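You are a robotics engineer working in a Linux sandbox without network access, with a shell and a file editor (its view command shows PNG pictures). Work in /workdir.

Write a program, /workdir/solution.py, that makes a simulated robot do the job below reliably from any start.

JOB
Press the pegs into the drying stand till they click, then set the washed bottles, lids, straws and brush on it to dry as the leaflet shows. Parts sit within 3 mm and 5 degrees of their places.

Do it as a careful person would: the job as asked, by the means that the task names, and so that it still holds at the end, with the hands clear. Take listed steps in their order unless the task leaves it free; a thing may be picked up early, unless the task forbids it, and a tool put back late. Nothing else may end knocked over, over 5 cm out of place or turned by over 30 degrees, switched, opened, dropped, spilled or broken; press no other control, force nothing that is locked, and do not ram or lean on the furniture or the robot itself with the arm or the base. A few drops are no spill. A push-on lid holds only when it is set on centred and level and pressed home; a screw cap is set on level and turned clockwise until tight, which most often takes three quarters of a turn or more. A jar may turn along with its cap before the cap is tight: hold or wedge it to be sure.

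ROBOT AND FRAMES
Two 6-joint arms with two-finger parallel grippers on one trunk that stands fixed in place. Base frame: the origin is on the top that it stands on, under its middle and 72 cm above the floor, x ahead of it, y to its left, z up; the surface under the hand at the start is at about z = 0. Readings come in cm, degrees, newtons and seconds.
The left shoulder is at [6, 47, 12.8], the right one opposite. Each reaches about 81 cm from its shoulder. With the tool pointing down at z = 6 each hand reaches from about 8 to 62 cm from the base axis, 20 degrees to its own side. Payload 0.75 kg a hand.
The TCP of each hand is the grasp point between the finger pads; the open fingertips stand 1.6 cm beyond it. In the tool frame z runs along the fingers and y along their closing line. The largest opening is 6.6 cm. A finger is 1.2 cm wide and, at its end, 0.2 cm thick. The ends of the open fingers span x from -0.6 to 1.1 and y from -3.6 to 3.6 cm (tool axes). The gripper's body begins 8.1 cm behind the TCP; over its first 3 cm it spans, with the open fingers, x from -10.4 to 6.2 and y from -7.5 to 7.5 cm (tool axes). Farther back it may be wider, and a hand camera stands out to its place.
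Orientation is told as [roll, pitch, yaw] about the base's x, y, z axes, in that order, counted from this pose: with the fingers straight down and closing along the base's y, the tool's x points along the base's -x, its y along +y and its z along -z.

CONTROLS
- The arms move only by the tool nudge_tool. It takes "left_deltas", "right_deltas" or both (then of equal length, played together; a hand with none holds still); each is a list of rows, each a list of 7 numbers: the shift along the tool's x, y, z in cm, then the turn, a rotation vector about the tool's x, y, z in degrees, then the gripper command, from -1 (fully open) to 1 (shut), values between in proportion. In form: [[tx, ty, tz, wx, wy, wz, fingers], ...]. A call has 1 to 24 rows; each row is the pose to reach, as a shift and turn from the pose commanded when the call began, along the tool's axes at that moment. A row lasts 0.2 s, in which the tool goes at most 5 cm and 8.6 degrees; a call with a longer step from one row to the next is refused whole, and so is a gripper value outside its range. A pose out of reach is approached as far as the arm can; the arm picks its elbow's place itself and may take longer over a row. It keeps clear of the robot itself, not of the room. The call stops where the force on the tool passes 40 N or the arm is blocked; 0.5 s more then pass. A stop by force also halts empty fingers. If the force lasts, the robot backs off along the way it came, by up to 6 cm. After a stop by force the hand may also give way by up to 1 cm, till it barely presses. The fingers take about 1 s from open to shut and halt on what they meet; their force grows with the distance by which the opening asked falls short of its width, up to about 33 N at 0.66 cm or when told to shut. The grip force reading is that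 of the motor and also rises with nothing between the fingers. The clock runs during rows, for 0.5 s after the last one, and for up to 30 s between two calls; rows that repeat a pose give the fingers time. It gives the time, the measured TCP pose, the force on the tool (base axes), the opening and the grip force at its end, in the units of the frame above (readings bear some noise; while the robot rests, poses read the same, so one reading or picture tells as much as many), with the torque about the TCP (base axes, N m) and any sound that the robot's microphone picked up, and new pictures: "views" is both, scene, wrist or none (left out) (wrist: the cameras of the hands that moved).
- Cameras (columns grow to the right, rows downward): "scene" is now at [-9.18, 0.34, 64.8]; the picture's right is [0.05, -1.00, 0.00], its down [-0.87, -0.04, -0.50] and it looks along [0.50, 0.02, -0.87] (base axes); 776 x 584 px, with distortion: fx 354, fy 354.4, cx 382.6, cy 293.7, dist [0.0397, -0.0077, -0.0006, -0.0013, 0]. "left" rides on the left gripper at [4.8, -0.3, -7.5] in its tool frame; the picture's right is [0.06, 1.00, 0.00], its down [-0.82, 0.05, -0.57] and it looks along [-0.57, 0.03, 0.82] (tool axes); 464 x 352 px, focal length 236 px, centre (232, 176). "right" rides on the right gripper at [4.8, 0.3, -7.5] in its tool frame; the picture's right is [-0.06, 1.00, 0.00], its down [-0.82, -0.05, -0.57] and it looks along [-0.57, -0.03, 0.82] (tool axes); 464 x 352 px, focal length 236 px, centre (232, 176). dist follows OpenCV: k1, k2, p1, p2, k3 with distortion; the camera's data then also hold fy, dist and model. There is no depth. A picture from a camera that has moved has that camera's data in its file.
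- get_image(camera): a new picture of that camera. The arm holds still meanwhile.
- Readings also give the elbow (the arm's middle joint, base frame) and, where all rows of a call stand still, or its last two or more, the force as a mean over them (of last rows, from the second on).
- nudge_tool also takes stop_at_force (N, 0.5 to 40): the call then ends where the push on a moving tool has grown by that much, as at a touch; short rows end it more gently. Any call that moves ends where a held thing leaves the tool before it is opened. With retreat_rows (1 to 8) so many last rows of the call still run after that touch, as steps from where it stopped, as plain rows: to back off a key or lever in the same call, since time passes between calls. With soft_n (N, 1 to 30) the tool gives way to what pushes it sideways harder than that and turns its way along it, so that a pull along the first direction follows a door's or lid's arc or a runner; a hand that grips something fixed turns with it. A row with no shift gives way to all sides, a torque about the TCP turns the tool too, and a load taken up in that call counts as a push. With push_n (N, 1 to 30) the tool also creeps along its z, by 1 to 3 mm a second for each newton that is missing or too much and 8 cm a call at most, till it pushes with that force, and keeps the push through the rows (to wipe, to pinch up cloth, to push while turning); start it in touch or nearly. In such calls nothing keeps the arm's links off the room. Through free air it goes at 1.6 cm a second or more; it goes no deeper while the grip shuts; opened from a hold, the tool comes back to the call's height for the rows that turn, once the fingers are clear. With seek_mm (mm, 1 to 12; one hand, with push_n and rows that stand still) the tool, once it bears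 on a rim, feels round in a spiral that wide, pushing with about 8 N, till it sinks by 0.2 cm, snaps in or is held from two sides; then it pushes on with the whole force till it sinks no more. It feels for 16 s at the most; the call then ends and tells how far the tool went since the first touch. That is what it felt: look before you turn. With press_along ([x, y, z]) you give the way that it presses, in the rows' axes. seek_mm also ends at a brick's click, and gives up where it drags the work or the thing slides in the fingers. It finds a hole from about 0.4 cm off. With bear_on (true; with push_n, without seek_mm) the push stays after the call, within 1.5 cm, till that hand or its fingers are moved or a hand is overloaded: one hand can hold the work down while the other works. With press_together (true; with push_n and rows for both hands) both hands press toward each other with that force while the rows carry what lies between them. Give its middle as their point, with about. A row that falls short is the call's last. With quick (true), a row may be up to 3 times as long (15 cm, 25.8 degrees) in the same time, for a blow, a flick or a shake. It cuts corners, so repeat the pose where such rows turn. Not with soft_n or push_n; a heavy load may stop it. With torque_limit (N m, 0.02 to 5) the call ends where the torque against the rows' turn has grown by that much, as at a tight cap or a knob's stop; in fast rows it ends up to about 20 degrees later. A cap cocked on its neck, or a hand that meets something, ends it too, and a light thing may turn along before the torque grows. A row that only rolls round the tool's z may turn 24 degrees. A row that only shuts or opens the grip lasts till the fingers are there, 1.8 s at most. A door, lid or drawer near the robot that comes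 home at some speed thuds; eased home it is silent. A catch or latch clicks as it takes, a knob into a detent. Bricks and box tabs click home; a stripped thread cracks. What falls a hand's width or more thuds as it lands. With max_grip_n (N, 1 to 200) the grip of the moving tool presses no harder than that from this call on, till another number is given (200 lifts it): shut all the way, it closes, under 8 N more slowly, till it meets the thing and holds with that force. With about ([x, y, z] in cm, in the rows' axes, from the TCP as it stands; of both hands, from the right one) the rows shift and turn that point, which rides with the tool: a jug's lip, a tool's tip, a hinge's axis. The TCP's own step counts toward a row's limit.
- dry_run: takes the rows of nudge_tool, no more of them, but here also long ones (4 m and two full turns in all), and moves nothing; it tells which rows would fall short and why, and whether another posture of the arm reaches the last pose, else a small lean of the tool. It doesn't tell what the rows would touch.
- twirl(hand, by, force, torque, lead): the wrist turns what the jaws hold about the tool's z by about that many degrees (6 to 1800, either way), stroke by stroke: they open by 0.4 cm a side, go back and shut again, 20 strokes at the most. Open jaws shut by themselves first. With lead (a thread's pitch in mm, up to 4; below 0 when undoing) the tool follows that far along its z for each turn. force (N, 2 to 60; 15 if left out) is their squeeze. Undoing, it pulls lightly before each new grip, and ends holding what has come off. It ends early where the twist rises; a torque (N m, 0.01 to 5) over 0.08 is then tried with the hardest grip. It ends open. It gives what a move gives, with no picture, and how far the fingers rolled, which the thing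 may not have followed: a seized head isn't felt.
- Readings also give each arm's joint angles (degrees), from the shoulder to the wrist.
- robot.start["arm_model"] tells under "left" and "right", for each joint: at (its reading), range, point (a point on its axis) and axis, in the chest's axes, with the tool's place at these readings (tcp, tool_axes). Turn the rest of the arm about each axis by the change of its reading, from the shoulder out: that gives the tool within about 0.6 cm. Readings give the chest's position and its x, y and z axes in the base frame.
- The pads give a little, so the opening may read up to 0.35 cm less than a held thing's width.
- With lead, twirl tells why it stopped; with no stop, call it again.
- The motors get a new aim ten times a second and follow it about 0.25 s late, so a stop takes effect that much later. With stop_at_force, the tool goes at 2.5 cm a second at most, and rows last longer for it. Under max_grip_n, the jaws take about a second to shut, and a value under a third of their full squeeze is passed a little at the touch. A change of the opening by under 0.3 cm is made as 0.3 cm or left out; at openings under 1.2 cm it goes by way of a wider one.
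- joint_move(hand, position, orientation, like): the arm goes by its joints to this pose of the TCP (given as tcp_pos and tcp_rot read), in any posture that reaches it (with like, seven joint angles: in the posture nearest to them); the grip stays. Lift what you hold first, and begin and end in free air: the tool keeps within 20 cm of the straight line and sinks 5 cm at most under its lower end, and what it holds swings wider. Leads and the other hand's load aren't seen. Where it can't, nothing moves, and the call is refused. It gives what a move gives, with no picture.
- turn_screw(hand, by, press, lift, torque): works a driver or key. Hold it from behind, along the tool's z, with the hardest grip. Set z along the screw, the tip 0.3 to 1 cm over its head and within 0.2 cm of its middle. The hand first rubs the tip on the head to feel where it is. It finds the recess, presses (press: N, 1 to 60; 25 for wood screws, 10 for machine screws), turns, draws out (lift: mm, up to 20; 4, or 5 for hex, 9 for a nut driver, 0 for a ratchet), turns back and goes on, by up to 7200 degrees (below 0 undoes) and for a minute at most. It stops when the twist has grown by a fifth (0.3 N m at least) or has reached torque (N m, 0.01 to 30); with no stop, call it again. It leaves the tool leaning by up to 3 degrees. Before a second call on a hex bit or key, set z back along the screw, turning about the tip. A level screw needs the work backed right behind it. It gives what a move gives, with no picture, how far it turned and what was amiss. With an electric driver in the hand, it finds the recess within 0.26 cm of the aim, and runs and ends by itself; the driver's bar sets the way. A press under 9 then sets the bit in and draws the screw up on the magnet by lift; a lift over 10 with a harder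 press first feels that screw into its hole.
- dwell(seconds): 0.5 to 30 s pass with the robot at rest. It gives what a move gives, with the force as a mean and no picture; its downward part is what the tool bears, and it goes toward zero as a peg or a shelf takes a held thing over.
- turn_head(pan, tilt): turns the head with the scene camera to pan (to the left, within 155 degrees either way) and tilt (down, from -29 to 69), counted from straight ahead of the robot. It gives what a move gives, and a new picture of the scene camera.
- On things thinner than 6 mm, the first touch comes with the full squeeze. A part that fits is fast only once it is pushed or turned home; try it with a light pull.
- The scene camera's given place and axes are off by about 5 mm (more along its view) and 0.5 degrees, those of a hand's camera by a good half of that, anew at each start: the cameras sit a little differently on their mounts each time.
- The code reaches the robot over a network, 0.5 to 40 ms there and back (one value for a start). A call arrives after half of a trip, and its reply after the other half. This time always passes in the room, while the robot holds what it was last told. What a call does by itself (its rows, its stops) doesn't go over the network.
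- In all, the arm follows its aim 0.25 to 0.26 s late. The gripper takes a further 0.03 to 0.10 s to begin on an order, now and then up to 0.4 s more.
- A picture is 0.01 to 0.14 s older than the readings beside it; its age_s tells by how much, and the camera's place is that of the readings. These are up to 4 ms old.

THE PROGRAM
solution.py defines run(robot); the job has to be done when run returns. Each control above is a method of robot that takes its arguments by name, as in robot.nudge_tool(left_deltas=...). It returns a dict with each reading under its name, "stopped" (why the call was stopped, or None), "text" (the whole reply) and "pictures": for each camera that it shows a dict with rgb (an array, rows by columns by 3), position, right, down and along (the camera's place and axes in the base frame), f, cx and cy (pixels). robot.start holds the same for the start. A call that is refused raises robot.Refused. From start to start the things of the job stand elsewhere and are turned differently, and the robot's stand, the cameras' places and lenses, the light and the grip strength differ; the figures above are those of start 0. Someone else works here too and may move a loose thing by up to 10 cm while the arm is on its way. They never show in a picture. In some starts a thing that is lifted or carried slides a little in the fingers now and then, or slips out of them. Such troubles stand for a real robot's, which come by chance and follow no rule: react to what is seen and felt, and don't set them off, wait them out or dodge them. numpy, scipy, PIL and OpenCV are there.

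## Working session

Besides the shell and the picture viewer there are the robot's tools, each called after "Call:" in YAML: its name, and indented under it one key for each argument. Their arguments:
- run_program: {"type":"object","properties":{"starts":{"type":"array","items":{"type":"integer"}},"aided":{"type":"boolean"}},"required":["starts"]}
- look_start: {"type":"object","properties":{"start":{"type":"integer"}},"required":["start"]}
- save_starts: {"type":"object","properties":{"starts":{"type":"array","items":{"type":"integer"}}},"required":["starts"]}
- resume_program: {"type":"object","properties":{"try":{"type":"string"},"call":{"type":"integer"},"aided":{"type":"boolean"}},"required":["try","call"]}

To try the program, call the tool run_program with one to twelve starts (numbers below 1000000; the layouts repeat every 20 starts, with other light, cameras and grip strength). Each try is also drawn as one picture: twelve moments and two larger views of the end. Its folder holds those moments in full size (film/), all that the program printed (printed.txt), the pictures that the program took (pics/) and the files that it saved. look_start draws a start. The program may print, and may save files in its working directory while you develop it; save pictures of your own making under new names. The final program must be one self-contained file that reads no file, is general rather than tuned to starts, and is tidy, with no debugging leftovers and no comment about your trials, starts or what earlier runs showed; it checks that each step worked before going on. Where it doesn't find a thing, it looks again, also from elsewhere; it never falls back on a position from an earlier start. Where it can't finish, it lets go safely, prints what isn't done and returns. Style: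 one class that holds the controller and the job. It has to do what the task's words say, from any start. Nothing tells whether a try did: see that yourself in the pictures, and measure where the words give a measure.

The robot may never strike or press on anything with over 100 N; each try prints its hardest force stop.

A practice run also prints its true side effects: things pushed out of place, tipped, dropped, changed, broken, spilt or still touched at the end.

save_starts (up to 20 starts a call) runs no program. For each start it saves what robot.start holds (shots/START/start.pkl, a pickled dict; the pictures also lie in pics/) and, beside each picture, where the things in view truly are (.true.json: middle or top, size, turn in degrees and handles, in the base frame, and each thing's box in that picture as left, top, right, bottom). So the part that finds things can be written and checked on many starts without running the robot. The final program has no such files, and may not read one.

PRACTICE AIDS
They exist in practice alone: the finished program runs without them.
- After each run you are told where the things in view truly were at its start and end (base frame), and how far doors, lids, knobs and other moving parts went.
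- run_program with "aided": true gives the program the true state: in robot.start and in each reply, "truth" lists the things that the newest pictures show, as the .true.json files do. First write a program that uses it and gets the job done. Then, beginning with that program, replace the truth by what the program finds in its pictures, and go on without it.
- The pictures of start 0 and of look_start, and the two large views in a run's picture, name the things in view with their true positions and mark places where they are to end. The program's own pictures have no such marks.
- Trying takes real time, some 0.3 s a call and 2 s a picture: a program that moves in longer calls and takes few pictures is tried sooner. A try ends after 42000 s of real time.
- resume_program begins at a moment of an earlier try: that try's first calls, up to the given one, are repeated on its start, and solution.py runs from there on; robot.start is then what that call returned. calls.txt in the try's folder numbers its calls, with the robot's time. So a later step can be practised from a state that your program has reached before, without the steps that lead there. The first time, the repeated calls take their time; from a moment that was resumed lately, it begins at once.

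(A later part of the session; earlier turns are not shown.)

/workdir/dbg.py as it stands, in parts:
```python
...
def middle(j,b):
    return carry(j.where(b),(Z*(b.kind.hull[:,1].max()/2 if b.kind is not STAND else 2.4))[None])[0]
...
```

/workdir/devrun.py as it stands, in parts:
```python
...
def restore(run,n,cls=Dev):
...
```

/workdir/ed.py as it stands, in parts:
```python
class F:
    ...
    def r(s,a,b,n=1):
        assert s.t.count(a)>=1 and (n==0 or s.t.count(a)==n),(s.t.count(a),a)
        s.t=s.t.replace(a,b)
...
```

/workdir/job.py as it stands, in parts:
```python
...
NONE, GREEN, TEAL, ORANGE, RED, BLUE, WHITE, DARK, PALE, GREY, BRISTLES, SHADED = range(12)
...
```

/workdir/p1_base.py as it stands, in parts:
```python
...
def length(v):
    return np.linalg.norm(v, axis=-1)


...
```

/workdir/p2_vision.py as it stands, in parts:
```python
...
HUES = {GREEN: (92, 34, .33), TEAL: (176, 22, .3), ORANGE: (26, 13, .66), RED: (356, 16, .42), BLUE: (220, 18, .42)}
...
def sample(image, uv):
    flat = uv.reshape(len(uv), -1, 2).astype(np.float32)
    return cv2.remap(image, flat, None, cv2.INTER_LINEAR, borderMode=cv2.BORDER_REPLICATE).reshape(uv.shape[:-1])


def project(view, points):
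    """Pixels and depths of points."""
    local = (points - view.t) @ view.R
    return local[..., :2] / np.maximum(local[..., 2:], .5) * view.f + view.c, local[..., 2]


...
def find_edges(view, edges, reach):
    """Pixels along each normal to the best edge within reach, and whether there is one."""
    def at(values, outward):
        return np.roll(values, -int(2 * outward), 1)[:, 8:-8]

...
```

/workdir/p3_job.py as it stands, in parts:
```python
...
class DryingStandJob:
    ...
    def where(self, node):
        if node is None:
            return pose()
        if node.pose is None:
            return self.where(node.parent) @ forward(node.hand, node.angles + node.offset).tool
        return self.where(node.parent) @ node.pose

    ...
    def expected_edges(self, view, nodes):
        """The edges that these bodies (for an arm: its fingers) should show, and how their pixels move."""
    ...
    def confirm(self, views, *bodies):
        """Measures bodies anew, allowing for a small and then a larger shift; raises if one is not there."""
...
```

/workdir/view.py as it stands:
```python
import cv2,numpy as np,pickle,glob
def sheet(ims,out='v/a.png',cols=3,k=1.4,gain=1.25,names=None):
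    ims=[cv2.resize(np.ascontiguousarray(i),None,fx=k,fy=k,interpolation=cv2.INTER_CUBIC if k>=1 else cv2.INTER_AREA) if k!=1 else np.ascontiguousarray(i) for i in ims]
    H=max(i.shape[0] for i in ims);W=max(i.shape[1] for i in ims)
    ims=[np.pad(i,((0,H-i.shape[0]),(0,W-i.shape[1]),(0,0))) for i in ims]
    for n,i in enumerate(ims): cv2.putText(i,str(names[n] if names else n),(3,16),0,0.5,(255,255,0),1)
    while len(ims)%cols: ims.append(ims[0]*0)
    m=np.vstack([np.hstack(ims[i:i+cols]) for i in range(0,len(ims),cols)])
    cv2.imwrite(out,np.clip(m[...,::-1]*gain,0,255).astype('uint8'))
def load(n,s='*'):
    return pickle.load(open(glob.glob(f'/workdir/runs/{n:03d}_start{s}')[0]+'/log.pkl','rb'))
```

```bash
cd /workdir && sed -n 360,700p p4_act.py
```

```text
                if self.look_at(hand, target, 30, SIDE[hand] * 65 + aside, 65, TALLEST):
                    views = self.look(hand, 'scene')
                    self.observe(views)
                    self.detect(views, [body.kind])
        if not body.found:
            raise RuntimeError(f'the {body.kind.name} is nowhere to be seen')

    def grip(self, part, plan):
        """Closes the fingers on a part, aiming by sight on the way in."""
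        hand, arm = plan.hand, self.arms[plan.hand]
        grip = invert(self.where(part)) @ plan.pick
        self.tried.append(plan.pick)
        self.set_fingers(hand, self.open_width(part.kind, plan.width))
        self.travel(hand, self.joints(hand, plan.pick @ pose(t=-Z * BACK_OFF)))
        self.set_aim(hand, arm.aim)
        arm.close = True
        for back in (2.2, 0):
            self.confirm(self.look(hand, 'scene'), part)
            tool = self.where(part) @ grip
            if length(tool[:3, 3] - plan.pick[:3, 3]) > 1.2 or angle_between(tool[:3, 2], plan.pick[:3, 2]) > 8:
                raise RuntimeError(f'the {part.kind.name} lies otherwise than planned')
            self.glide(hand, tool @ pose(t=-Z * back), step=.8)
        if self.force(hand) @ tool[:3, 2] < -13:
            raise RuntimeError(f'the fingers meet something beside the {part.kind.name}')
        if self.miss(hand, self.joints(hand, tool)) > .25:
            self.glide(hand, tool)
        self.set_fingers(hand, 0, part.kind.squeeze)
        if not -.5 < arm.opening - plan.width < .3:
            part.found = False
            raise RuntimeError(f'the grip on the {part.kind.name} is {arm.opening} cm wide')
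        # the pads centre the part and square it up
        T = invert(self.where(arm)) @ self.where(part)
        axis = T[:3, 2] * [1, 0, 1] / length(T[[0, 2], 2])
        origin = (T[:3, 3] + T[:3, 2] * plan.height) * [1, 0, 1] - axis * plan.height
        self.assume(part, arm, pose(np.c_[np.cross(Y, axis), Y, axis], origin), [.15, .05, .15, .8, 2, .8])
        arm.load, arm.held_width = part, arm.opening

    def pick(self, part, plan):
        hand, rise = plan.hand, self.lift_for(part)
        self.grip(part, plan)
        self.glide(hand, pose(t=Z * rise) @ self.where(self.arms[hand]))
        self.confirm(self.look(hand, 'scene'), part)

    def goal_pose(self, goal):
        return goal.pose if goal.kind is None else self.where(self.stand) @ goal.pose

    def offset_from(self, part, goal):
        """How far a part's origin is from its goal, and the angle between their axes."""
        T, target = self.where(part), self.goal_pose(goal)
        if part.kind is STRAW and T[:3, 2] @ target[:3, 2] < 0:
            T = T @ END_FOR_END
        return T[:3, 3] - target[:3, 3], angle_between(T[:3, 2], target[:3, 2])

    def inspect(self, hand, part, goal):
        """Measures a part against its goal with both hands' cameras; gives its offset and tilt."""
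        if goal.kind is None:
            self.confirm(self.look(hand, 'scene'), part)
        else:
            self.confirm(self.look(hand, self.other(hand), 'scene'), part, self.stand)
        return self.offset_from(part, goal)

    def lower_to(self, hand, goal, rise, step=.6, free=True):
        """Moves the held part straight to this height over its goal, with its axis along the goal's."""
        arm, target = self.arms[hand], self.goal_pose(goal)
        heading = invert(target) @ self.where(arm) @ arm.load.pose
        spin = np.degrees(np.arctan2(heading[1, 0] - heading[0, 1], heading[0, 0] + heading[1, 1]))
        self.glide(hand, pose(t=Z * rise) @ target @ pose(turn(2, spin)) @ invert(arm.load.pose), step, free)
        return self.offset_from(arm.load, goal)[0]

    def put(self, hand, goal):
        """Brings the held part over its goal, lines it up by sight, lowers it and lets go."""
        arm = self.arms[hand]
        part = arm.load
        cost, tools = self.grip_costs(hand, part.kind, self.goal_pose(goal), invert(part.pose)[None], arm.opening,
                                      goal.entry + HOVER, self.obstacles(hand))
        if not np.isfinite(cost[0]):
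            raise RuntimeError(f'the {part.kind.name} cannot be set down as it is held')
        self.tried.append(tools[0])
        self.travel(hand, self.joints(hand, pose(t=Z * (goal.entry + HOVER)) @ tools[0]))
        self.clicked = False
        for _ in range(4):
            self.line_up(hand, goal)
            if self.enter(hand, goal) or self.clicked:
                break
            self.lower_to(hand, goal, goal.entry + 1.2, free=False)
        else:
            raise RuntimeError(f'the {part.kind.name} does not go in')
        if goal.snaps:
            part.fast = self.snap(hand, self.where(part)[:3, 3], 1.6)
            self.straighten(hand, goal)
        self.set_free(hand, goal)

    def line_up(self, hand, goal):
        """Brings the held part just over its entry. Corrections ride on moves downward, which are the most exact."""
        for _ in range(4):
            offset, tilt = self.inspect(hand, self.arms[hand].load, goal)
            if length(offset[:2]) < .3 and tilt < 2 and .7 < offset[2] - goal.entry < 1.7:
                break
            if length(offset[:2]) > 1 or tilt > 6 or offset[2] < goal.entry + 1.5:
                self.lower_to(hand, goal, goal.entry + HOVER)
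            self.lower_to(hand, goal, goal.entry + 1.2)
        for tries in range(5):
            for rise in (1.6, 1.1) if tries else ():
                self.lower_to(hand, goal, goal.entry + rise)
            if length(self.lower_to(hand, goal, goal.entry + .45, step=.4)[:2]) < goal.slack + .015 * tries:
                return

    def enter(self, hand, goal):
        """Lowers a lined-up part into or over its place; tells whether it went as far as it goes without force."""
        if goal.entry:
            self.lower_to(hand, goal, goal.entry - .8, step=.3, free=False)
            offset, _ = self.inspect(hand, self.arms[hand].load, goal)
            if offset[2] > goal.entry - (.05 if goal.snaps else .35) or length(offset[:2]) > .4:
                return False
        if goal.snaps:
            return True
        for rise in np.r_[np.arange(goal.entry - 3, 1, -2.5), .6]:
            if self.lower_to(hand, goal, rise, free=False)[2] > rise + .4:
                return False
        for tries in range(4):
            if tries:
                self.lower_to(hand, goal, 1, free=False)
                self.lower_to(hand, goal, .5, free=False)
            offset = self.lower_to(hand, goal, -.1 if goal.kind is None else .05, step=.25, free=False)
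            if goal.guides or length(offset[:2]) < goal.slack:
                break
        return offset[2] < .45

    def snap(self, hand, point, travel):
        """Presses down at a point, harder and harder, and tells whether a peg clicked before the tool slid off."""
        arm = self.arms[hand]
        start, point = point, carry(invert(self.where(arm)), point[None])
        for force in (10, 16, 21, 26, 30, 32, 33, 33):
            now = carry(self.where(arm), point)[0]
            if self.clicked or length((now - start)[:2]) > .8 or start[2] - now[2] > travel:
                break
            self.press(hand, now, force)
        return self.clicked

    def straighten(self, hand, goal):
        """A peg has play in its socket and stays as it is left: sets the held one upright."""
        part = self.arms[hand].load
        self.relax(hand)
        for _ in range(4):
            offset, tilt = self.inspect(hand, part, goal)
            if tilt < 1 or length(offset[:2]) > .5:
                return
            self.lower_to(hand, goal, offset[2] - .5, step=.25, free=False)

    def set_free(self, hand, goal):
        """Lets go of a part that rests on its goal, and measures how it sits."""
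        part = self.arms[hand].load
        if goal.snaps or length(self.force(hand)) > 7:
            self.relax(hand)
        self.let_go(hand, None if goal.kind is None else self.stand)
        self.inspect(hand, part, goal)

    def let_go(self, hand, parent):
        """Opens the fingers and draws them back; what they held now belongs to this parent."""
        arm = self.arms[hand]
        part, arm.load = arm.load, None
        if part is not None:
            self.assume(part, parent, invert(self.where(parent)) @ self.where(part), [.15, .15, .2, 1.5, 1.5, 1])
        self.set_fingers(hand, min(arm.opening + (part.kind.spare if part else 1), FULL_OPENING))
        self.glide(hand, self.where(arm) @ pose(t=-Z * BACK_OFF))
        arm.close = False

    def push_home(self, part, place):
        """Presses on the top of a peg that stands in its socket, with the tips of the shut fingers."""
        leans = (15, 25, 35, 5, 45)
        pushes = np.array([pose(turn(1, -lean) @ TOOL_DOWN, Z * part.kind.top) @ pose(t=-FINGERTIP) for lean in leans])
        plans = []
        for hand in self.arms:
            cost, tools = self.grip_costs(hand, part.kind, self.goal_pose(place) @ pose(t=Z * .6), pushes, 0, HOVER,
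                                          self.obstacles(hand, part, other_arm=False))
            plans += [Record(hand=hand, cost=cost[i] + .3 * i, pick=tool, put=tool, goal=place) for i, tool in enumerate(tools)]
        plan = min(plans, key=lambda plan: plan.cost)
        if not np.isfinite(plan.cost):
            raise RuntimeError(f'there is no way to press the {part.kind.name}')
        hand, arm = plan.hand, self.arms[plan.hand]
        self.station_helper(plan, part)
        self.travel(hand, self.joints(hand, pose(t=Z * HOVER) @ plan.pick))
        self.set_fingers(hand, 0, 10)
        self.inspect(hand, part, place)
        top, self.clicked, arm.close = carry(self.where(part), Z[None] * part.kind.top)[0], False, True
        for rise in (1.2, .45, -.4):
            self.glide(hand, pose(plan.pick[:3, :3], top + Z * rise) @ pose(t=-FINGERTIP), step=.4, free=rise > 0)
        part.fast = self.snap(hand, carry(self.where(arm), FINGERTIP[None])[0], 1.6)
        self.relax(hand)
        self.glide(hand, pose(t=Z * 4) @ self.where(arm))
        arm.close = False
        self.set_fingers(hand, FULL_OPENING)
        self.assume(part, self.stand, place.pose if part.fast else part.pose, [.15, .15, .3, 2, 2, 2])
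        self.inspect(hand, part, place)

    def sits(self, part, place, leeway=0.):
        offset, tilt = self.offset_from(part, place)
        if place.guides:  # a tube holds what is in it true enough
            mouth = offset + self.where(part)[:3, 2] * np.sign(self.where(part)[2, 2]) * place.entry
            return length(mouth[:2]) < .5 and abs(offset[2]) < .5 and tilt < 7
        if place.snaps and not (part.fast and tilt < 2.2 + 10 * leeway):
            return False
        return length(offset[:2]) < .2 + leeway and abs(offset[2]) < .25 + leeway and tilt < 3.5 + 10 * leeway

    def in_socket(self, part, place):
        offset, tilt = self.offset_from(part, place)
        return place.snaps and length(offset[:2]) < .4 and offset[2] < place.entry - .1 and tilt < 9

    def carry_to(self, hand, goal):
        """Puts the held part on its goal; after a mishap it is drawn out, measured anew and tried again."""
        arm = self.arms[hand]
        for tries_left in (2, 1, 0):
            try:
                return self.put(hand, goal)
            except RuntimeError as trouble:
                if arm.load is None or arm.load.fast or not tries_left:
                    raise
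                print(f'Again: {trouble}')
            self.draw_out(hand)
            self.survey()
            if not self.stand.found:
                self.search(self.stand)

    def draw_out(self, hand):
        arm = self.arms[hand]
        self.relax(hand)
        self.glide(hand, pose(t=Z * self.lift_for(arm.load)) @ self.where(arm))

    def lay_aside(self, hand):
        """Lays the held part on the bare table, by feel if it cannot be seen."""
        arm = self.arms[hand]
        part, things = arm.load, self.obstacles(hand)
        ways = [(*self.grip_costs(hand, part.kind, goal.pose, invert(part.pose)[None], arm.opening, 3, things), goal)
                for goal in self.table_goals(part)]
        if not ways:
            raise RuntimeError(f'there is no room to lay the {part.kind.name} down')
        _, tools, goal = min(ways, key=lambda way: way[0][0] + way[2].cost)
        self.travel(hand, self.joints(hand, pose(t=Z * 4) @ tools[0]))
        with suppress(RuntimeError):
            self.inspect(hand, part, goal)
        for rise in np.arange(3, -.5, -.4):
            if self.lower_to(hand, goal, rise, free=False)[2] > rise + .45 or self.force(hand)[2] > 9:
                break
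        self.relax(hand)
        self.let_go(hand, None)

    def free_hand(self, hand):
        """After a step that failed: gets the hand empty and clear of things."""
        arm = self.arms[hand]
        if arm.load is not None and not arm.load.fast:
            self.draw_out(hand)
            self.lay_aside(hand)
        elif arm.close:
            self.relax(hand)
            self.let_go(hand, self.stand)

    def attempt(self, step, *arguments):
        """Runs a step, and tells whether it worked; if not, the hands are got free."""
        try:
            step(*arguments)
            return True
        except (RuntimeError, self.robot.Refused) as trouble:
            print(f'Setback: {trouble}')
        for hand in 3 * list(self.arms):
            with suppress(RuntimeError, self.robot.Refused):
                self.free_hand(hand)
        return False

    def fill(self, place):
        """One go at a place: takes a fitting part there or to the table for another grip, or sets a peg right."""
        for hand in self.arms:
            self.free_hand(hand)
        self.survey()
        if not self.stand.found:
            self.search(self.stand)
        free = [part for part in self.parts if part.kind is place.kind and not self.placed(part)]
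        if not any(part.found for part in free):
            self.search(free[0])
        target = self.goal_pose(place)[:3, 3]
        part = min((part for part in free if part.found), key=lambda part: length(self.where(part)[:3, 3] - target))
        if self.in_socket(part, place) and not part.fast:
            self.push_home(part, place)
        elif not self.sits(part, place):
            plan = self.plan(part, place)
            self.station_helper(plan, part)
            if self.in_socket(part, place):
                self.grip(part, plan)
                self.straighten(plan.hand, place)
                self.set_free(plan.hand, place)
            else:
                self.pick(part, plan)
                self.carry_to(plan.hand, plan.goal)
        if self.sits(part, place):
            place.part = part

    def check(self, places):
        """Measures what has been put on these places once more, from both sides, and leaves the hands clear."""
        for hand in self.arms:
            self.park(hand)
        self.survey()
        filled, seen = [place for place in places if place.part is not None], []
        for place in filled:
            self.loosen(place.part, [.1, .1, .1, 1, 1, 1])
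        for hand in self.arms:
            for azimuth in (35, 100):
                if self.look_at(hand, self.where(self.stand)[:3, 3] + Z * 6, 30, SIDE[hand] * azimuth, 45):
                    seen += self.observe(self.look(hand, 'scene'))[0]
            self.park(hand)
        for place in filled:
            place.part.found = place.part.number in seen
            if not (place.part.found and self.sits(place.part, place, .06)):
                place.part = None

    def complete(self, places):
        """Fills these places in their order, and tells whether all of them passed the check afterwards."""
        for _ in range(3):
            for place in places:
                for _ in range(ATTEMPTS):
                    if place.part is None and (place.support is None or place.support.part is not None):
                        self.attempt(self.fill, place)
            if self.attempt(self.check, places) and all(place.part is not None for place in places):
                return True
        return False

    def run(self):
        if any(self.attempt(self.calibrate) for _ in range(3)):
            pegs_done = self.complete([place for place in self.places if place.snaps])
            if self.complete([place for place in self.places if not place.snaps]) and pegs_done:
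                return
        for hand in self.arms:
            self.attempt(self.park, hand)
        left = [place.kind.name for place in self.places if place.part is None]
        print('Not done:', ', '.join(left) or 'the last check')


def run(robot):
    DryingStandJob(robot).run()
```

```bash
cd /workdir && cat devrun.py dev_solution.py rep.sh score.py show2.py ed.py; cat build.sh
```

```text
import sys,traceback,os
from dbg import *
class Proxy:
    def __init__(s,robot): s.r=robot;s.start=robot.start;s.Refused=robot.Refused;s.n=0;s.truth=robot.start.get('truth');s.last=robot.start
    def __getattr__(s,name):
        f=getattr(s.r,name)
        def call(**k):
            r=f(**k);s.n+=1;s.last=r
            if r.get('truth'): s.truth=r['truth']
            odd=[l for l in r['text'].split('\n') if not l.startswith(('left_','right_','chest','head','clock','left joints','right joints','stops so far','picture','taken')) and l.strip()]
            if odd: print(f'   [{s.n}] TEXT',odd)
            return r
        return call
class Dev(DryingStandJob):
    loud=1;upto=99
    def say(s,*a): print(f'[{s.robot.n} {s.reading["clock"]:.0f}s]',*a)
    def keep(s,views,tag):
        ims=[overlay(s,v) for v in views]
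        H=max(i.shape[0] for i in ims)
        cv2.imwrite(f'o{s.robot.n:04d}_{tag}.jpg',np.hstack([np.pad(i,((0,H-i.shape[0]),(0,0),(0,0))) for i in ims])[...,::-1],[1,90])
    def look(s,*names):
        v=super().look(*names)
        if s.loud>1 or True:
            state=pickle.dumps({k:x for k,x in vars(s).items() if k not in('robot','reading')})
            pics={n:dict(p,rgb=cv2.imencode('.png',p['rgb'],[16,1])[1]) for n,p in s.reading['pictures'].items() if n in names}
            pickle.dump((state,pics,names,{k:x for k,x in s.reading.items() if k!='pictures'}),open(f's{s.robot.n:04d}.pkl','wb'))
        return v
    def fit(s,views,nodes,focus):
        t=super().fit(views,nodes,focus);s.tally=t;return t
    def observe(s,views,focus=(),alone=False):
        r=super().observe(views,focus,alone)
        if s.loud>1 or r[1]: s.say('  obs',[(b.kind.name,)+tuple(round(float(x),2) for x in s.tally.get(b.number,(0,0))) for b in focus],'wrong',[(s.nodes[n].kind.name,n) for n in r[1]])
        return r
    def glide(s,hand,tool,step=1.2,free=True):
        try: super().glide(hand,tool,step,free)
        finally:
            a=s.arms[hand]
            if s.loud>1:
                if a.load and getattr(s,'goal',None): o,t=s.offset_from(a.load,s.goal);s.say('  glide',(s.where(a)-tool)[:3,3],'off',o,'%.1f'%t,s.force(hand))
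                else: s.say('  glide',(s.where(a)-tool)[:3,3],s.force(hand))
    def follow(s,hand,path,step,free=True):
        a=s.arms[hand];q0=a.angles.copy()
        try: super().follow(hand,path,step,free)
        except RuntimeError: s.say('FOLLOW',hand,'from',q0.round(),'goal',path[-1].round(1),'at',a.angles.round(1),s.force(hand),'n',len(path));raise
        if free: pickle.dump((hand,q0,path[-1],a.aim,a.angles,a.way,a.load and a.load.kind.name,a.bias),open('follow.pkl','ab'))
    def plan(s,part,place):
        t=time.time();p=super().plan(part,place);g=invert(s.where(part))@p.pick
        s.say('PLAN',part.kind.name,p.hand,'cost %.1f h %.1f lean %.0f'%(p.cost,p.height,angle_between(g[:3,2],-Z)*np.sign(-g[2,0])),'at',s.middle(part),'q',s.joints(p.hand,p.pick).round(),s.joints(p.hand,p.put).round(),'' if p.goal.kind else p.goal.pose[:3,3],'%.1fs'%(time.time()-t));return p
    def inspect(s,hand,part,goal):
        s.goal=goal;o,t=super().inspect(hand,part,goal)
        s.say('  held' if s.arms[hand].load else 'FREE '+part.kind.name,o,'%.1f'%t,*(['p %.1f s %.1f'%(np.degrees(np.arctan2(part.pose[0,2],-part.pose[2,2])),np.degrees(part.pose[1,2])),part.pose[:3,3],'w',s.arms[hand].opening] if s.arms[hand].load else ['stand',s.where(s.stand)[:2,3]]),s.true(part));return o,t
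    def put(s,hand,goal):
        s.goal=goal
        try: super().put(hand,goal)
        finally: s.goal=None
    def true(s,part):
        T=[t for t in getattr(s.robot,'truth',None) or [] if same(part,t['name'])]
        if not T: return ''
        t=min(T,key=lambda t:length(middle(s,part)-t['centre']));st=[x for x in s.robot.truth if 'stand base' in x['name']]
        rel=(np.array(t['centre'])-st[0]['centre']+2.4*Z)@turn(2,st[0]['yaw']) if st else ''
        return f"TRUE {rel} tilt {t['tilt']}"
    def press(s,hand,point,force):
        l=carry(invert(s.where(s.arms[hand])),point[None]);super().press(hand,point,force);s.say('  press',force,carry(s.where(s.arms[hand]),l)[0]-point,s.force(hand))
    def check(s,places):
        try: super().check(places)
        finally:
            for p in places:
                q=p.part or min((b for b in s.parts if b.kind is p.kind),key=lambda b:length(s.offset_from(b,p)[0]))
                o,t=s.offset_from(q,p);s.say('CHECK',p.kind.name,p.part is not None,o,'%.1f'%t,s.true(q))
    def attempt(s,step,*a):
        def wrapped(*a):
            try: step(*a)
            except Exception as e:
                s.say('TRACE',' > '.join(f.name for f in traceback.extract_tb(e.__traceback__) if f.filename.endswith('job.py')));raise
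        return super().attempt(wrapped,*a)
    def set_aim(s,hand,aim):
        a=s.arms[hand];q=a.angles.copy();super().set_aim(hand,aim)
        if abs(a.angles-q).max()>1.5: s.say('SETAIM moved',hand,q,a.angles)
    def calibrate(s):
        super().calibrate()
        for h,a in s.arms.items(): s.say(h,a.offset,np.degrees(np.sqrt(np.diag(s.covariance)[a.slot])))
        s.say('missing',[b.kind.name for b in s.parts if not b.found])
def go(robot,loud=1,cls=Dev,f=None,resume=None):
    real=sys.stdout;sys.stdout=open("log.txt","w",1);t=time.time()
    if resume:
        j,v=restore(*resume,cls=cls);j.robot=Proxy(robot);j.robot.n=resume[1];j.read(robot.start);j.resumed_views=v
        for a,b in zip(j.places,j.leaflet()): vars(a).update({k:x for k,x in vars(b).items() if k not in('part','support')})
    else: j=cls(Proxy(robot))
    j.loud=loud
    try: (f or cls.run)(j)
    except Exception: traceback.print_exc(limit=-4,file=sys.stdout)
    j.say("END real %.0fs"%(time.time()-t));sys.stdout=real;print("".join(open("log.txt").readlines()[-2:]));return j
def restore(run,n,cls=Dev):
    f=glob.glob(f'/workdir/runs/{run}/s{n:04d}.pkl')[0];state,pics,names,reading=pickle.load(open(f,'rb'))
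    j=cls.__new__(cls);vars(j).update(pickle.loads(state));j.reading=reading;j.robot=Record(n=n);j.loud=2
    K={k.name:k for k in [STAND,TALL_PEG,MUSHROOM_PEG,*BOTTLES,*LIDS,BRUSH,STRAW]}
    for a in j.arms.values(): vars(a).setdefault('close',False)
    vars(j).setdefault('tried',[]);vars(j).setdefault('refuted',[])
    for a,b in zip(j.places,j.leaflet()): vars(a).update({k:x for k,x in vars(b).items() if k not in('part','support')})
    for b in [j.stand]+j.parts+j.places: b.kind=K[b.kind.name]
    return j,[develop(dict(pics[n],rgb=cv2.imdecode(pics[n]['rgb'],1)),j.cameras[n]) for n in names]
import sys; sys.path.insert(0,'/workdir')
import devrun
def run(robot): devrun.go(robot,2)
#!/bin/sh
# short report of a dev run
for d in runs/$1*; do echo "== $d"; grep -E "TRACE|Setback|Again|FOLLOW|SETAIM|Not done|Error|TEXT|END|missing \['" $d/log.txt | cut -c1-${W:-200}; python3 score.py $d; done
import sys,re,numpy as np
P={'tall':[(x,4.3,7) for x in(-10.8,-2.4,6)],'mush':[(x,-4.3,4.1) for x in(-10.8,-2.4,6)],'teal bottle':[(-10.8,4.3,9.6)],'orange bottle':[(-2.4,4.3,9.6)],'red bottle':[(6,4.3,9.6)],
'teal lid':[(-10.8,-4.3,7.1)],'orange lid':[(-2.4,-4.3,7.1)],'red lid':[(6,-4.3,7.1)],'brush':[(12.4,5.4,10.1)],'straw':[(12.4,y,7.8) for y in(.8,-2.6,-6)]}
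L=[l for l in open(sys.argv[1]+'/log.txt') if 'CHECK' in l]
pegs=[l for l in L if ' peg ' in l][-6:];rest=[l for l in L if ' peg ' not in l][-10:];out=[]
for l in pegs+rest:
    m=re.search(r'CHECK (.*) (True|False) \[(.*?)\] (\S+) TRUE \[(.*?)\] tilt (\d+)',l)
    if not m: out.append('?');continue
    k=[k for k in P if m[1].startswith(k)][0];t=np.array(m[5].split(),float);e=np.array(m[3].split(),float)
    out.append('%s%s:%.0f/%.0f,%d°'%(''.join(w[0] for w in m[1].split()),'' if m[2]=='True' else '!',10*min(np.linalg.norm(t-p) for p in P[k]),10*np.linalg.norm(e),min(int(m[6]),180-int(m[6]))))
print('true/est mm,tilt',' '.join(out))
# show2.py run:n ... : hand view before fit with the focus part's edges
from devrun import *
import sys
rows=[]
for a in sys.argv[1:]:
    run,n=a.split(':');j,v=restore(run,int(n));j.loud=0
    rows.append(overlay(j,v[0]))
V.sheet(rows,cols=3,k=1,gain=1.15)
class F:
    def __init__(s,n): s.n=n;s.t=open(n).read()
    def __enter__(s): return s
    def __exit__(s,e,*a):
        if not e: open(s.n,'w').write(s.t)
    def r(s,a,b,n=1):
        assert s.t.count(a)>=1 and (n==0 or s.t.count(a)==n),(s.t.count(a),a)
        s.t=s.t.replace(a,b)
    def between(s,a,b,new):
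        i=s.t.index(a);k=s.t.index(b,i) if b else len(s.t);s.t=s.t[:i]+new+s.t[k:]
cd /workdir; cat p1_base.py p2_vision.py p3_job.py p4_act.py > job.py
```

```bash
cd /workdir && cat dbg.py && cat > t14.py <<'E'
from devrun import *
import sys
# fraction of found edges per view for the part being gripped
cases=[('022_start102',322),('022_start102',340),('022_start104',320),('022_start104',333),('022_start104',351),('022_start104',434),('022_start107',318),('022_start107',336)]
for run,n in cases:
    j,v=restore(run,n);j.loud=0
    hand=[h for h in j.arms if j.cameras[h] is v[0].node][0];a=j.arms[hand]
    part=a.load or min((p for p in j.parts if p.found),key=lambda p:length(j.middle(p)-j.where(a)[:3,3]))
    try: j.confirm(v,part);ok=True
    except RuntimeError as e: ok=False
    print(run,n,part.kind.name,ok,j.tally.get(part.number))
E
python3 t14.py
```

```text
import json,time,pickle,glob
from job import *
import view as V
np.set_printoptions(precision=2,suppress=True,linewidth=170)
def overlay(j,view,k=1,nodes=None):
    e=j.expected_edges(view,nodes or j.known());im=cv2.resize(view.rgb,None,fx=k,fy=k,interpolation=cv2.INTER_CUBIC)
    if not len(e.points): return im
    off,ok=find_edges(view,e,np.full(len(e.points),3.))
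    for p,o,g in zip(project(view,e.points)[0],off,ok):
        cv2.circle(im,tuple(int(v*16) for v in (p+.5)*k-.5),14,(0,0,255) if g and abs(o)<1 else (255,0,255) if g else (255,255,0),-1,shift=4)
    return im
def middle(j,b):
    return carry(j.where(b),(Z*(b.kind.hull[:,1].max()/2 if b.kind is not STAND else 2.4))[None])[0]
KEY={'stand':'stand','tall peg':'tall','mushroom peg':'mush','brush':'brush','straw':'straw'}
def same(b,name):
    n=b.kind.name
    return KEY[n] in name if n in KEY else (n.split()[0] in name and ('lid' in name)==('lid' in n))
def compare(j,things):
    out=[]
    for t in things:
        c=[b for b in j.known() if same(b,t['name'])]
        d=min((middle(j,b)-t['centre'] for b in c),key=length) if c else np.full(3,99.)
        out.append((t['name'],d))
    return out
[322 657s]   obs [('orange bottle', 0.0, 0.0)] wrong [('orange bottle', 15)]
[322 657s]   obs [('orange bottle', 0.0, 0.0)] wrong [('orange bottle', 15)]
022_start102 322 orange bottle False None
[340 706s]   obs [('orange bottle', 0.0, 0.0)] wrong [('orange bottle', 15)]
[340 706s]   obs [('orange bottle', 0.0, 0.0)] wrong [('orange bottle', 15)]
022_start102 340 orange bottle False None
[320 657s]   obs [('orange bottle', 0.0, 0.0)] wrong [('orange bottle', 15)]
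[320 657s]   obs [('orange bottle', 0.0, 0.0)] wrong [('orange bottle', 15)]
022_start104 320 orange bottle False None
[333 694s]   obs [('orange bottle', 0.0, 0.0)] wrong [('orange bottle', 15)]
[333 694s]   obs [('orange bottle', 0.0, 0.0)] wrong [('orange bottle', 15)]
022_start104 333 orange bottle False None
[351 739s]   obs [('orange bottle', 0.0, 0.0)] wrong [('orange bottle', 15)]
[351 739s]   obs [('orange bottle', 0.0, 0.0)] wrong [('orange bottle', 15)]
022_start104 351 orange bottle False None
[434 908s]   obs [('teal bottle', 0.0, 0.0)] wrong [('teal bottle', 16)]
[434 908s]   obs [('teal bottle', 0.0, 0.0)] wrong [('teal bottle', 16)]
022_start104 434 teal bottle False None
[318 673s]   obs [('orange bottle', 0.0, 0.0)] wrong [('orange bottle', 15)]
[318 673s]   obs [('orange bottle', 0.0, 0.0)] wrong [('orange bottle', 15)]
022_start107 318 orange bottle False None
[336 721s]   obs [('orange bottle', 0.0, 0.0)] wrong [('orange bottle', 15)]
[336 721s]   obs [('orange bottle', 0.0, 0.0)] wrong [('orange bottle', 15)]
022_start107 336 orange bottle False None
```

```bash
cd /workdir && cat > t15.py <<'E'
from devrun import *
import matplotlib
E
python3 -c "import matplotlib" ; cat view.py; python3 show2.py 022_start102:322 022_start104:320 022_start104:351 022_start104:434 022_start107:318 022_start107:336
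```

```text
import cv2,numpy as np,pickle,glob
def sheet(ims,out='v/a.png',cols=3,k=1.4,gain=1.25,names=None):
    ims=[cv2.resize(np.ascontiguousarray(i),None,fx=k,fy=k,interpolation=cv2.INTER_CUBIC if k>=1 else cv2.INTER_AREA) if k!=1 else np.ascontiguousarray(i) for i in ims]
    H=max(i.shape[0] for i in ims);W=max(i.shape[1] for i in ims)
    ims=[np.pad(i,((0,H-i.shape[0]),(0,W-i.shape[1]),(0,0))) for i in ims]
    for n,i in enumerate(ims): cv2.putText(i,str(names[n] if names else n),(3,16),0,0.5,(255,255,0),1)
    while len(ims)%cols: ims.append(ims[0]*0)
    m=np.vstack([np.hstack(ims[i:i+cols]) for i in range(0,len(ims),cols)])
    cv2.imwrite(out,np.clip(m[...,::-1]*gain,0,255).astype('uint8'))
def load(n,s='*'):
    return pickle.load(open(glob.glob(f'/workdir/runs/{n:03d}_start{s}')[0]+'/log.pkl','rb'))Traceback (most recent call last):
  File "<string>", line 1, in <module>
    import matplotlib
ModuleNotFoundError: No module named 'matplotlib'
```

View /workdir/v/a.png

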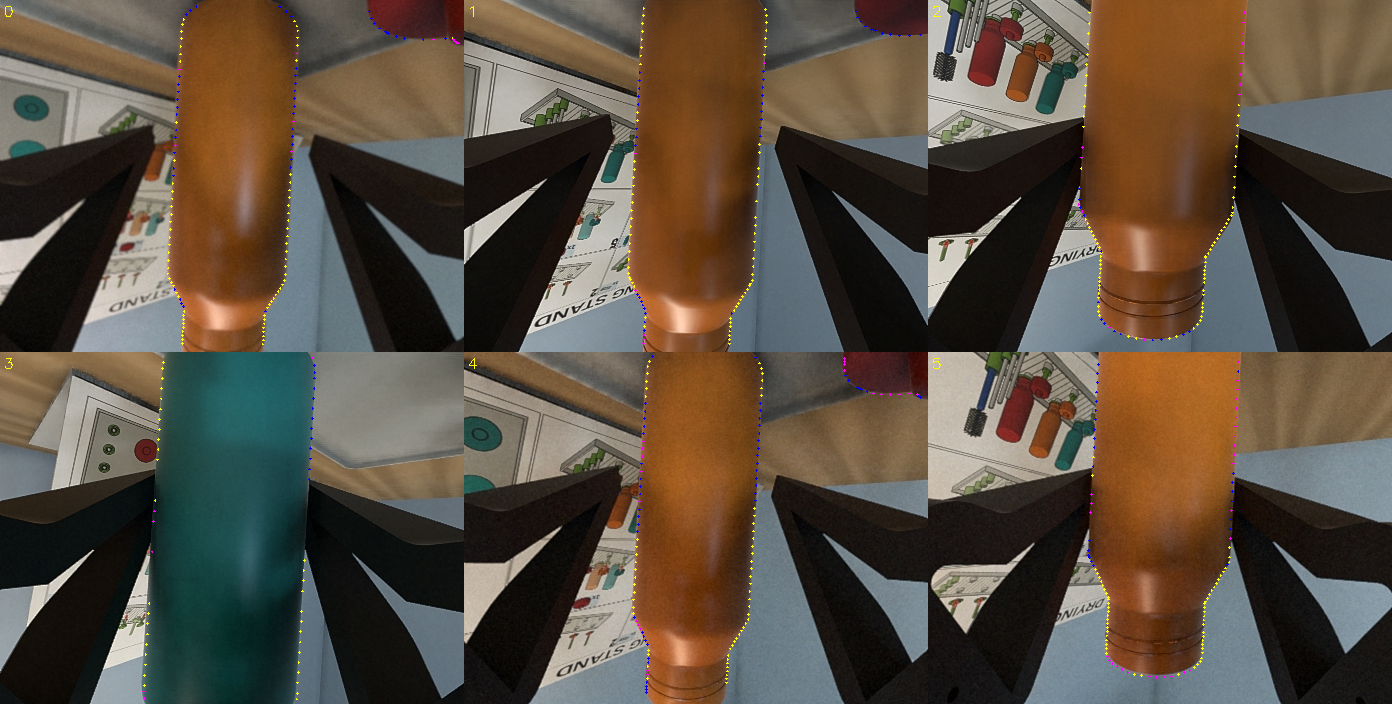

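```bash
cd /workdir && cat > t15.py <<'E'
from devrun import *
np.set_printoptions(precision=0,suppress=True,linewidth=220)
cases=[('022_start102',322),('022_start104',351),('022_start104',434),('022_start107',336)]
for run,n in cases:
    j,v=restore(run,n);j.loud=0
    hand=[h for h in j.arms if j.cameras[h] is v[0].node][0];a=j.arms[hand]
    part=a.load or min((p for p in j.parts if p.found),key=lambda p:length(j.middle(p)-j.where(a)[:3,3]))
    e=j.expected_edges(v[0],[part]);off,ok=find_edges(v[0],e,np.full(len(e.points),3.))
    uv=project(v[0],e.points)[0]
    sm=cv2.GaussianBlur(v[0].rgb.astype(np.float32),(0,0),.6);hsv=cv2.cvtColor(sm,cv2.COLOR_RGB2HSV)
    print(run,n,part.kind.name,len(uv),ok.mean())
    for i in np.flatnonzero(~ok)[::max(1,(~ok).sum()//6)]:
        st=np.array([-12,-8,-5,-3,-2,-1,0,1,2,4])
        L=(uv[i]+st[:,None]*e.normals[i])[None]
        h,s,val=(sample(hsv[...,k].copy(),L)[0] for k in range(3))
        print(' ',uv[i],'h',h,'s',s*100,'v',val,'lev',sample(v[0].level[part.kind.colour],L)[0])
E
python3 t15.py
```

```text
022_start102 322 orange bottle 113 0.35398230088495575
  [284. 280.] h [ 25.  22.  23.  18.  18.  18.  33. 210. 205. 202.] s [61. 56. 47. 41. 35. 24.  9.  7. 15. 21.] v [ 65.  62.  66.  73.  76.  79.  88. 104. 120. 125.] lev [ 10.   7.   2.  -3.  -7. -17. -32. -51. -64. -71.]
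  [264. 323.] h [ 25.  25.  26.  25.  24.  23.  21.  95. 193. 202.] s [73. 65. 63. 56. 51. 42. 28. 11.  8. 21.] v [129. 115.  95.  93.  94.  97. 100. 100. 107. 123.] lev [ 36.  23.  17.  10.   5.  -3. -17. -35. -51. -69.]
  [267. 307.] h [ 25.  25.  25.  23.  23.  22.  20.  17. 119. 204.] s [74. 72. 68. 65. 61. 54. 41. 24.  6. 19.] v [118. 126. 125. 125. 126. 126. 126. 122. 115. 123.] lev [ 35.  34.  29.  25.  20.  11.  -5. -26. -46. -68.]
  [169. 278.] h [23. 21. 22. 22. 20. 19. 19. 20. 24. 36.] s [70. 66. 65. 60. 55. 47. 35. 23. 13.  4.] v [108. 114. 123. 131. 137. 142. 149. 154. 152. 143.] lev [ 27.  25.  24.  20.  13.   2. -15. -34. -49. -58.]
  [289. 190.] h [ 29.  28.  26.  25.  23.  21.  71. 329. 207. 202.] s [79. 76. 64. 52. 44. 34. 18.  4. 12. 19.] v [ 73.  64.  64.  65.  66.  69.  74.  88. 108. 122.] lev [ 25.  20.  12.   5.  -1.  -8. -20. -38. -56. -68.]
  [170. 221.] h [25. 24. 22. 21. 21. 21. 21. 23. 27. 37.] s [74. 70. 65. 59. 54. 46. 33. 22. 14.  8.] v [109. 111. 117. 120. 123. 128. 138. 152. 162. 163.] lev [ 32.  28.  24.  17.  12.   1. -16. -36. -51. -61.]
  [181.  31.] h [28. 27. 25. 24. 24. 24. 22. 22. 25. 33.] s [77. 72. 68. 61. 56. 50. 43. 35. 29. 19.] v [102. 103.  96.  96.  96.  97. 100. 100.  93.  83.] lev [ 33.  27.  22.  15.  11.   5.  -2. -10. -15. -22.]
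022_start104 351 orange bottle 109 0.26605504587155965
  [241. 338.] h [ 20.  21.  20.  21.  20.  67. 311. 209. 206. 205.] s [55. 56. 54. 53. 47. 28.  6. 18. 24. 25.] v [ 94.  94.  98.  97.  93.  92.  99. 108. 111. 111.] lev [ 10.  10.   9.   8.   2. -16. -44. -59. -64. -65.]
  [274. 303.] h [ 23.  21.  18.  18.  18.  97. 221. 205. 203. 204.] s [61. 49. 54. 39. 25. 10.  8. 18. 22. 24.] v [ 63.  62.  48.  63.  74.  85.  96. 101. 104. 105.] lev [ 10.   3.   4.  -4. -16. -31. -47. -56. -60. -61.]
  [171. 289.] h [ 22.  22.  21.  21.  19.  18.  13.  92. 223. 206.] s [69. 67. 62. 49. 41. 32. 24. 14. 10. 19.] v [108.  90.  86. 108. 126. 135. 114.  89. 113. 126.] lev [ 26.  20.  15.   4.  -6. -17. -23. -32. -57. -70.]
  [284. 245.] h [ 24.  23.  22.  21.  20.  17.  14.   5. 196. 206.] s [74. 69. 64. 57. 52. 44. 32. 15.  8. 20.] v [ 85.  83.  79.  79.  79.  80.  79.  79.  92. 107.] lev [ 25.  20.  15.  10.   5.  -1. -10. -24. -43. -60.]
  [163. 231.] h [24. 23. 22. 21. 21. 21. 20. 22. 29. 48.] s [75. 71. 65. 60. 56. 49. 37. 22. 11.  5.] v [121. 119. 117. 118. 119. 121. 125. 142. 155. 155.] lev [ 36.  31.  24.  18.  13.   5. -10. -33. -53. -62.]
  [310. 115.] h [ 30.  29.  28.  27.  27.  27.  26.  25.  18. 206.] s [76. 73. 67. 60. 57. 52. 43. 27.  8. 14.] v [ 94.  92.  90.  91.  91.  91.  91.  92.  94. 100.] lev [ 29.  25.  20.  14.  11.   6.  -2. -16. -35. -53.]
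  [161.  23.] h [26. 24. 24. 24. 25. 27. 34. 41. 44. 45.] s [73. 66. 61. 52. 42. 29. 19. 11.  9.  9.] v [117. 120. 127. 134. 134. 124. 110. 111. 121. 136.] lev [ 32.  26.  21.  10.  -4. -19. -29. -38. -44. -49.]
022_start104 434 teal bottle 54 0.35185185185185186
  [296. 347.] h [186. 188. 191. 194. 198. 202. 204. 205. 205. 206.] s [50. 45. 42. 35. 28. 25. 24. 25. 25. 25.] v [ 50.  57.  66.  81.  97. 105. 105. 106. 106. 106.] lev [24. 24. 25. 25. 23. 21. 20. 21. 21. 21.]
  [298. 310.] h [188. 190. 190. 192. 196. 201. 204. 206. 206. 206.] s [45. 42. 38. 36. 33. 29. 25. 25. 25. 25.] v [ 38.  47.  56.  67.  77.  95. 110. 110. 110. 110.] lev [16. 18. 19. 22. 22. 22. 22. 22. 22. 22.]
  [301. 259.] h [177. 189. 197. 195. 195. 198. 202. 206. 208. 206.] s [59. 48. 37. 30. 29. 26. 22. 23. 24. 24.] v [ 24.  28.  36.  50.  60.  82. 109. 113. 112. 112.] lev [14. 12. 11. 13. 15. 18. 19. 20. 21. 21.]
  [144. 333.] h [176. 175. 176. 176. 176. 177. 179. 182. 185. 197.] s [49. 45. 41. 36. 34. 31. 28. 26. 21. 13.] v [ 64.  69.  74.  79.  82.  88.  94. 100. 112. 147.] lev [30. 30. 29. 28. 27. 27. 26. 25. 22. 16.]
  [147. 282.] h [174. 174. 176. 174. 174. 171. 165. 154. 123.  46.] s [48. 43. 36. 29. 25. 21. 16. 11.  6.  6.] v [ 53.  57.  63.  72.  76.  82.  89. 100. 127. 190.] lev [24. 23. 22. 20. 18. 16. 12.  9.  3. -7.]
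  [157. 107.] h [166. 163. 157. 152. 148. 143. 122.  76.  42.  17.] s [48. 38. 31. 26. 23. 18. 12. 11. 15. 42.] v [ 54.  55.  58.  60.  63.  66.  70.  82. 103.  77.] lev [ 23.  18.  14.  12.  11.   8.   4.  -2. -10. -27.]
  [160.  57.] h [170. 165. 158. 149. 145. 137. 118.  86.  55.  37.] s [47. 39. 30. 24. 20. 16. 11. 12. 17. 21.] v [67. 69. 73. 78. 82. 88. 94. 79. 50. 43.] lev [29. 23. 18. 14. 12.  9.  5. -1. -5. -6.]
022_start107 336 orange bottle 109 0.48623853211009177
  [250. 322.] h [ 20.  21.  22.  17.  46. 197. 194. 198. 202. 205.] s [62. 64. 63. 35.  9. 10. 19. 21. 20. 20.] v [ 78.  77.  77.  80.  96. 112. 120. 122. 121. 117.] lev [ 13.  15.  14.  -9. -37. -57. -67. -69. -68. -66.]
  [274. 300.] h [ 20.  21.  19.  16.   9. 267. 222. 205. 207. 208.] s [64. 53. 41. 29. 18.  5. 11. 18. 21. 22.] v [ 71.  75.  81.  87.  91.  98. 116. 125. 125. 121.] lev [ 13.   6.  -3. -14. -25. -42. -59. -68. -71. -69.]
  [276. 259.] h [ 21.  21.  19.  19.  16. 200. 206. 197. 201. 200.] s [61. 51. 37. 26. 16.  3.  9. 16. 19. 19.] v [ 69.  61.  65.  71.  75.  84. 106. 118. 122. 126.] lev [ 11.   4.  -5. -14. -22. -36. -53. -64. -68. -70.]
  [179. 271.] h [ 22.  21.  20.  21.  21.  19.  17.  11. 250. 206.] s [72. 64. 61. 55. 51. 45. 39. 22.  5. 18.] v [100. 105. 112. 118. 124. 123. 111. 104. 115. 136.] lev [ 26.  20.  18.  12.   7.  -0.  -7. -24. -51. -75.]
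  [281. 242.] h [ 19.  18.  18.  17.  16.  14.  53. 207. 204. 202.] s [66. 58. 48. 42. 32. 19.  6. 10. 16. 19.] v [ 78.  77.  77.  78.  81.  88.  98. 117. 125. 124.] lev [ 17.  10.   2.  -3. -11. -23. -41. -59. -68. -69.]
  [178. 241.] h [22. 21. 20. 17. 17. 16. 15. 20. 36. 53.] s [77. 71. 67. 61. 57. 45. 27. 14.  7.  4.] v [118. 123. 126. 130. 131. 135. 146. 157. 158. 155.] lev [ 38.  32.  28.  21.  15.  -0. -26. -48. -60. -64.]
  [164. 123.] h [26. 25. 25. 25. 24. 24. 23. 22. 21. 24.] s [78. 77. 71. 69. 68. 64. 58. 68. 86. 74.] v [121. 115. 108. 105. 102.  98.  88.  54.  27.  20.] lev [40. 36. 28. 25. 23. 18. 11. 12. 11.  6.]
```

```bash
cd /workdir && cp job.py job_022.py && python3 - <<'E'
from ed import F
with F('p2_vision.py') as f:
    f.r("""    uv = project(view, edges.points)[0]
    offset, found = np.zeros(len(uv))""","""    uv, depth = project(view, edges.points)
    offset, found = np.zeros(len(uv))""")
    f.r("""        else:
            gate = np.maximum(at(like, -1.5), at(like, -2))
            if colour in HUES:  # a glossy flank looks pale at its very edge
                gate = np.maximum(gate, .7 * at(like, -4))
            gate *= ((brighter - 1.06) / .1).clip(0, 1) if colour == WHITE else 1 - .8 * at(like, 2)
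            if colour != PALE:
                drop = (at(level, -1.5) - at(level, 2)) / (abs(at(level, -1.5)) + 5)
                gate *= (drop / (.15 if colour == WHITE else .5)).clip(0, 1)
        peak = (falls[2] >= falls[1:4].max(0)) & (falls[2] > 2.5) & (gate > .35) & (abs(steps) <= limit)
        score = peak * np.sqrt(falls[2].clip(0)) * gate * np.exp(-(steps / limit) ** 2)
        best, rows = score.argmax(1), np.arange(len(chosen))
        before, top, after = falls[::2, rows, best]
        between = (before - after) / np.minimum(2 * (before + after - 2 * top), -1e-6)
        offset[chosen], found[chosen] = steps[best] + between.clip(-.5, .5), score[rows, best] > 0
    return offset, found
""","""        else:
            gate = np.maximum(at(like, -1.5), at(like, -2))
            if colour in HUES:  # a glossy flank looks pale at its very edge
                gate = np.maximum(gate, .7 * at(like, -4))
            gate *= ((brighter - 1.06) / .1).clip(0, 1) if colour == WHITE else 1 - .8 * at(like, 2)
            if colour != PALE:
                drop = (at(level, -1.5) - at(level, 2)) / (abs(at(level, -1.5)) + 5)
                gate *= (drop / (.15 if colour == WHITE else .5)).clip(0, 1)
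        offset[chosen], found[chosen] = best_peak(falls, gate, steps, limit)
        if colour in HUES:  # from close by the pale band is wide, and its edge may show in brightness alone
            band = .6 * view.f[0] / depth[chosen, None, None]
            within = np.max([sample(view.like[colour], line - share * band * normals) for share in (.5, 1)], 0)
            falls = np.maximum(falls, .4 * abs(slopes(value)))
            second, there = best_peak(falls, at(within, 0) * (1 - at(like, 2)) * (band[..., 0] > 7), steps, limit)
            offset[chosen], found[chosen] = np.where(found[chosen], offset[chosen], second), found[chosen] | there
    return offset, found
""")
    f.r("""        falls = np.array([at(level, shift - 1) - at(level, shift + 1) for shift in (-1, -.5, 0, .5, 1)])
        brighter, steps = at""","""        falls, brighter, steps = slopes(level), at""")
    f.r("""        return np.roll(values, -int(2 * outward), 1)[:, 8:-8]

""","""        return np.roll(values, -int(2 * outward), 1)[:, 8:-8]

    def slopes(values):
        return np.array([at(values, shift - 1) - at(values, shift + 1) for shift in (-1, -.5, 0, .5, 1)])

""")
    f.r("""def find_edges(view""",'''def best_peak(falls, gate, steps, limit):
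    """The step at which a profile falls off most, among those that the gate lets pass, and whether there is one."""
    peak = (falls[2] >= falls[1:4].max(0)) & (falls[2] > 2.5) & (gate > .35) & (abs(steps) <= limit)
    score = peak * np.sqrt(falls[2].clip(0)) * gate * np.exp(-(steps / limit) ** 2)
    best, rows = score.argmax(1), np.arange(len(score))
    before, top, after = falls[::2, rows, best]
    between = (before - after) / np.minimum(2 * (before + after - 2 * top), -1e-6)
    return steps[best] + between.clip(-.5, .5), score[rows, best] > 0


def find_edges(view''')
E
sh build.sh; python3 t14.py; python3 show2.py 022_start102:322 022_start104:320 022_start104:351 022_start104:434 022_start107:318 022_start107:336
```

```text
022_start102 322 orange bottle True (np.int64(119), np.float64(0.9243697478991597))
022_start102 340 orange bottle True (np.int64(115), np.float64(0.9217391304347826))
022_start104 320 orange bottle True (np.int64(100), np.float64(0.98))
022_start104 333 orange bottle True (np.int64(147), np.float64(0.6666666666666666))
022_start104 351 orange bottle True (np.int64(120), np.float64(0.9833333333333333))
022_start104 434 teal bottle True (np.int64(51), np.float64(0.9607843137254902))
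022_start107 318 orange bottle True (np.int64(108), np.float64(0.9259259259259259))
022_start107 336 orange bottle True (np.int64(120), np.float64(0.9583333333333334))
```

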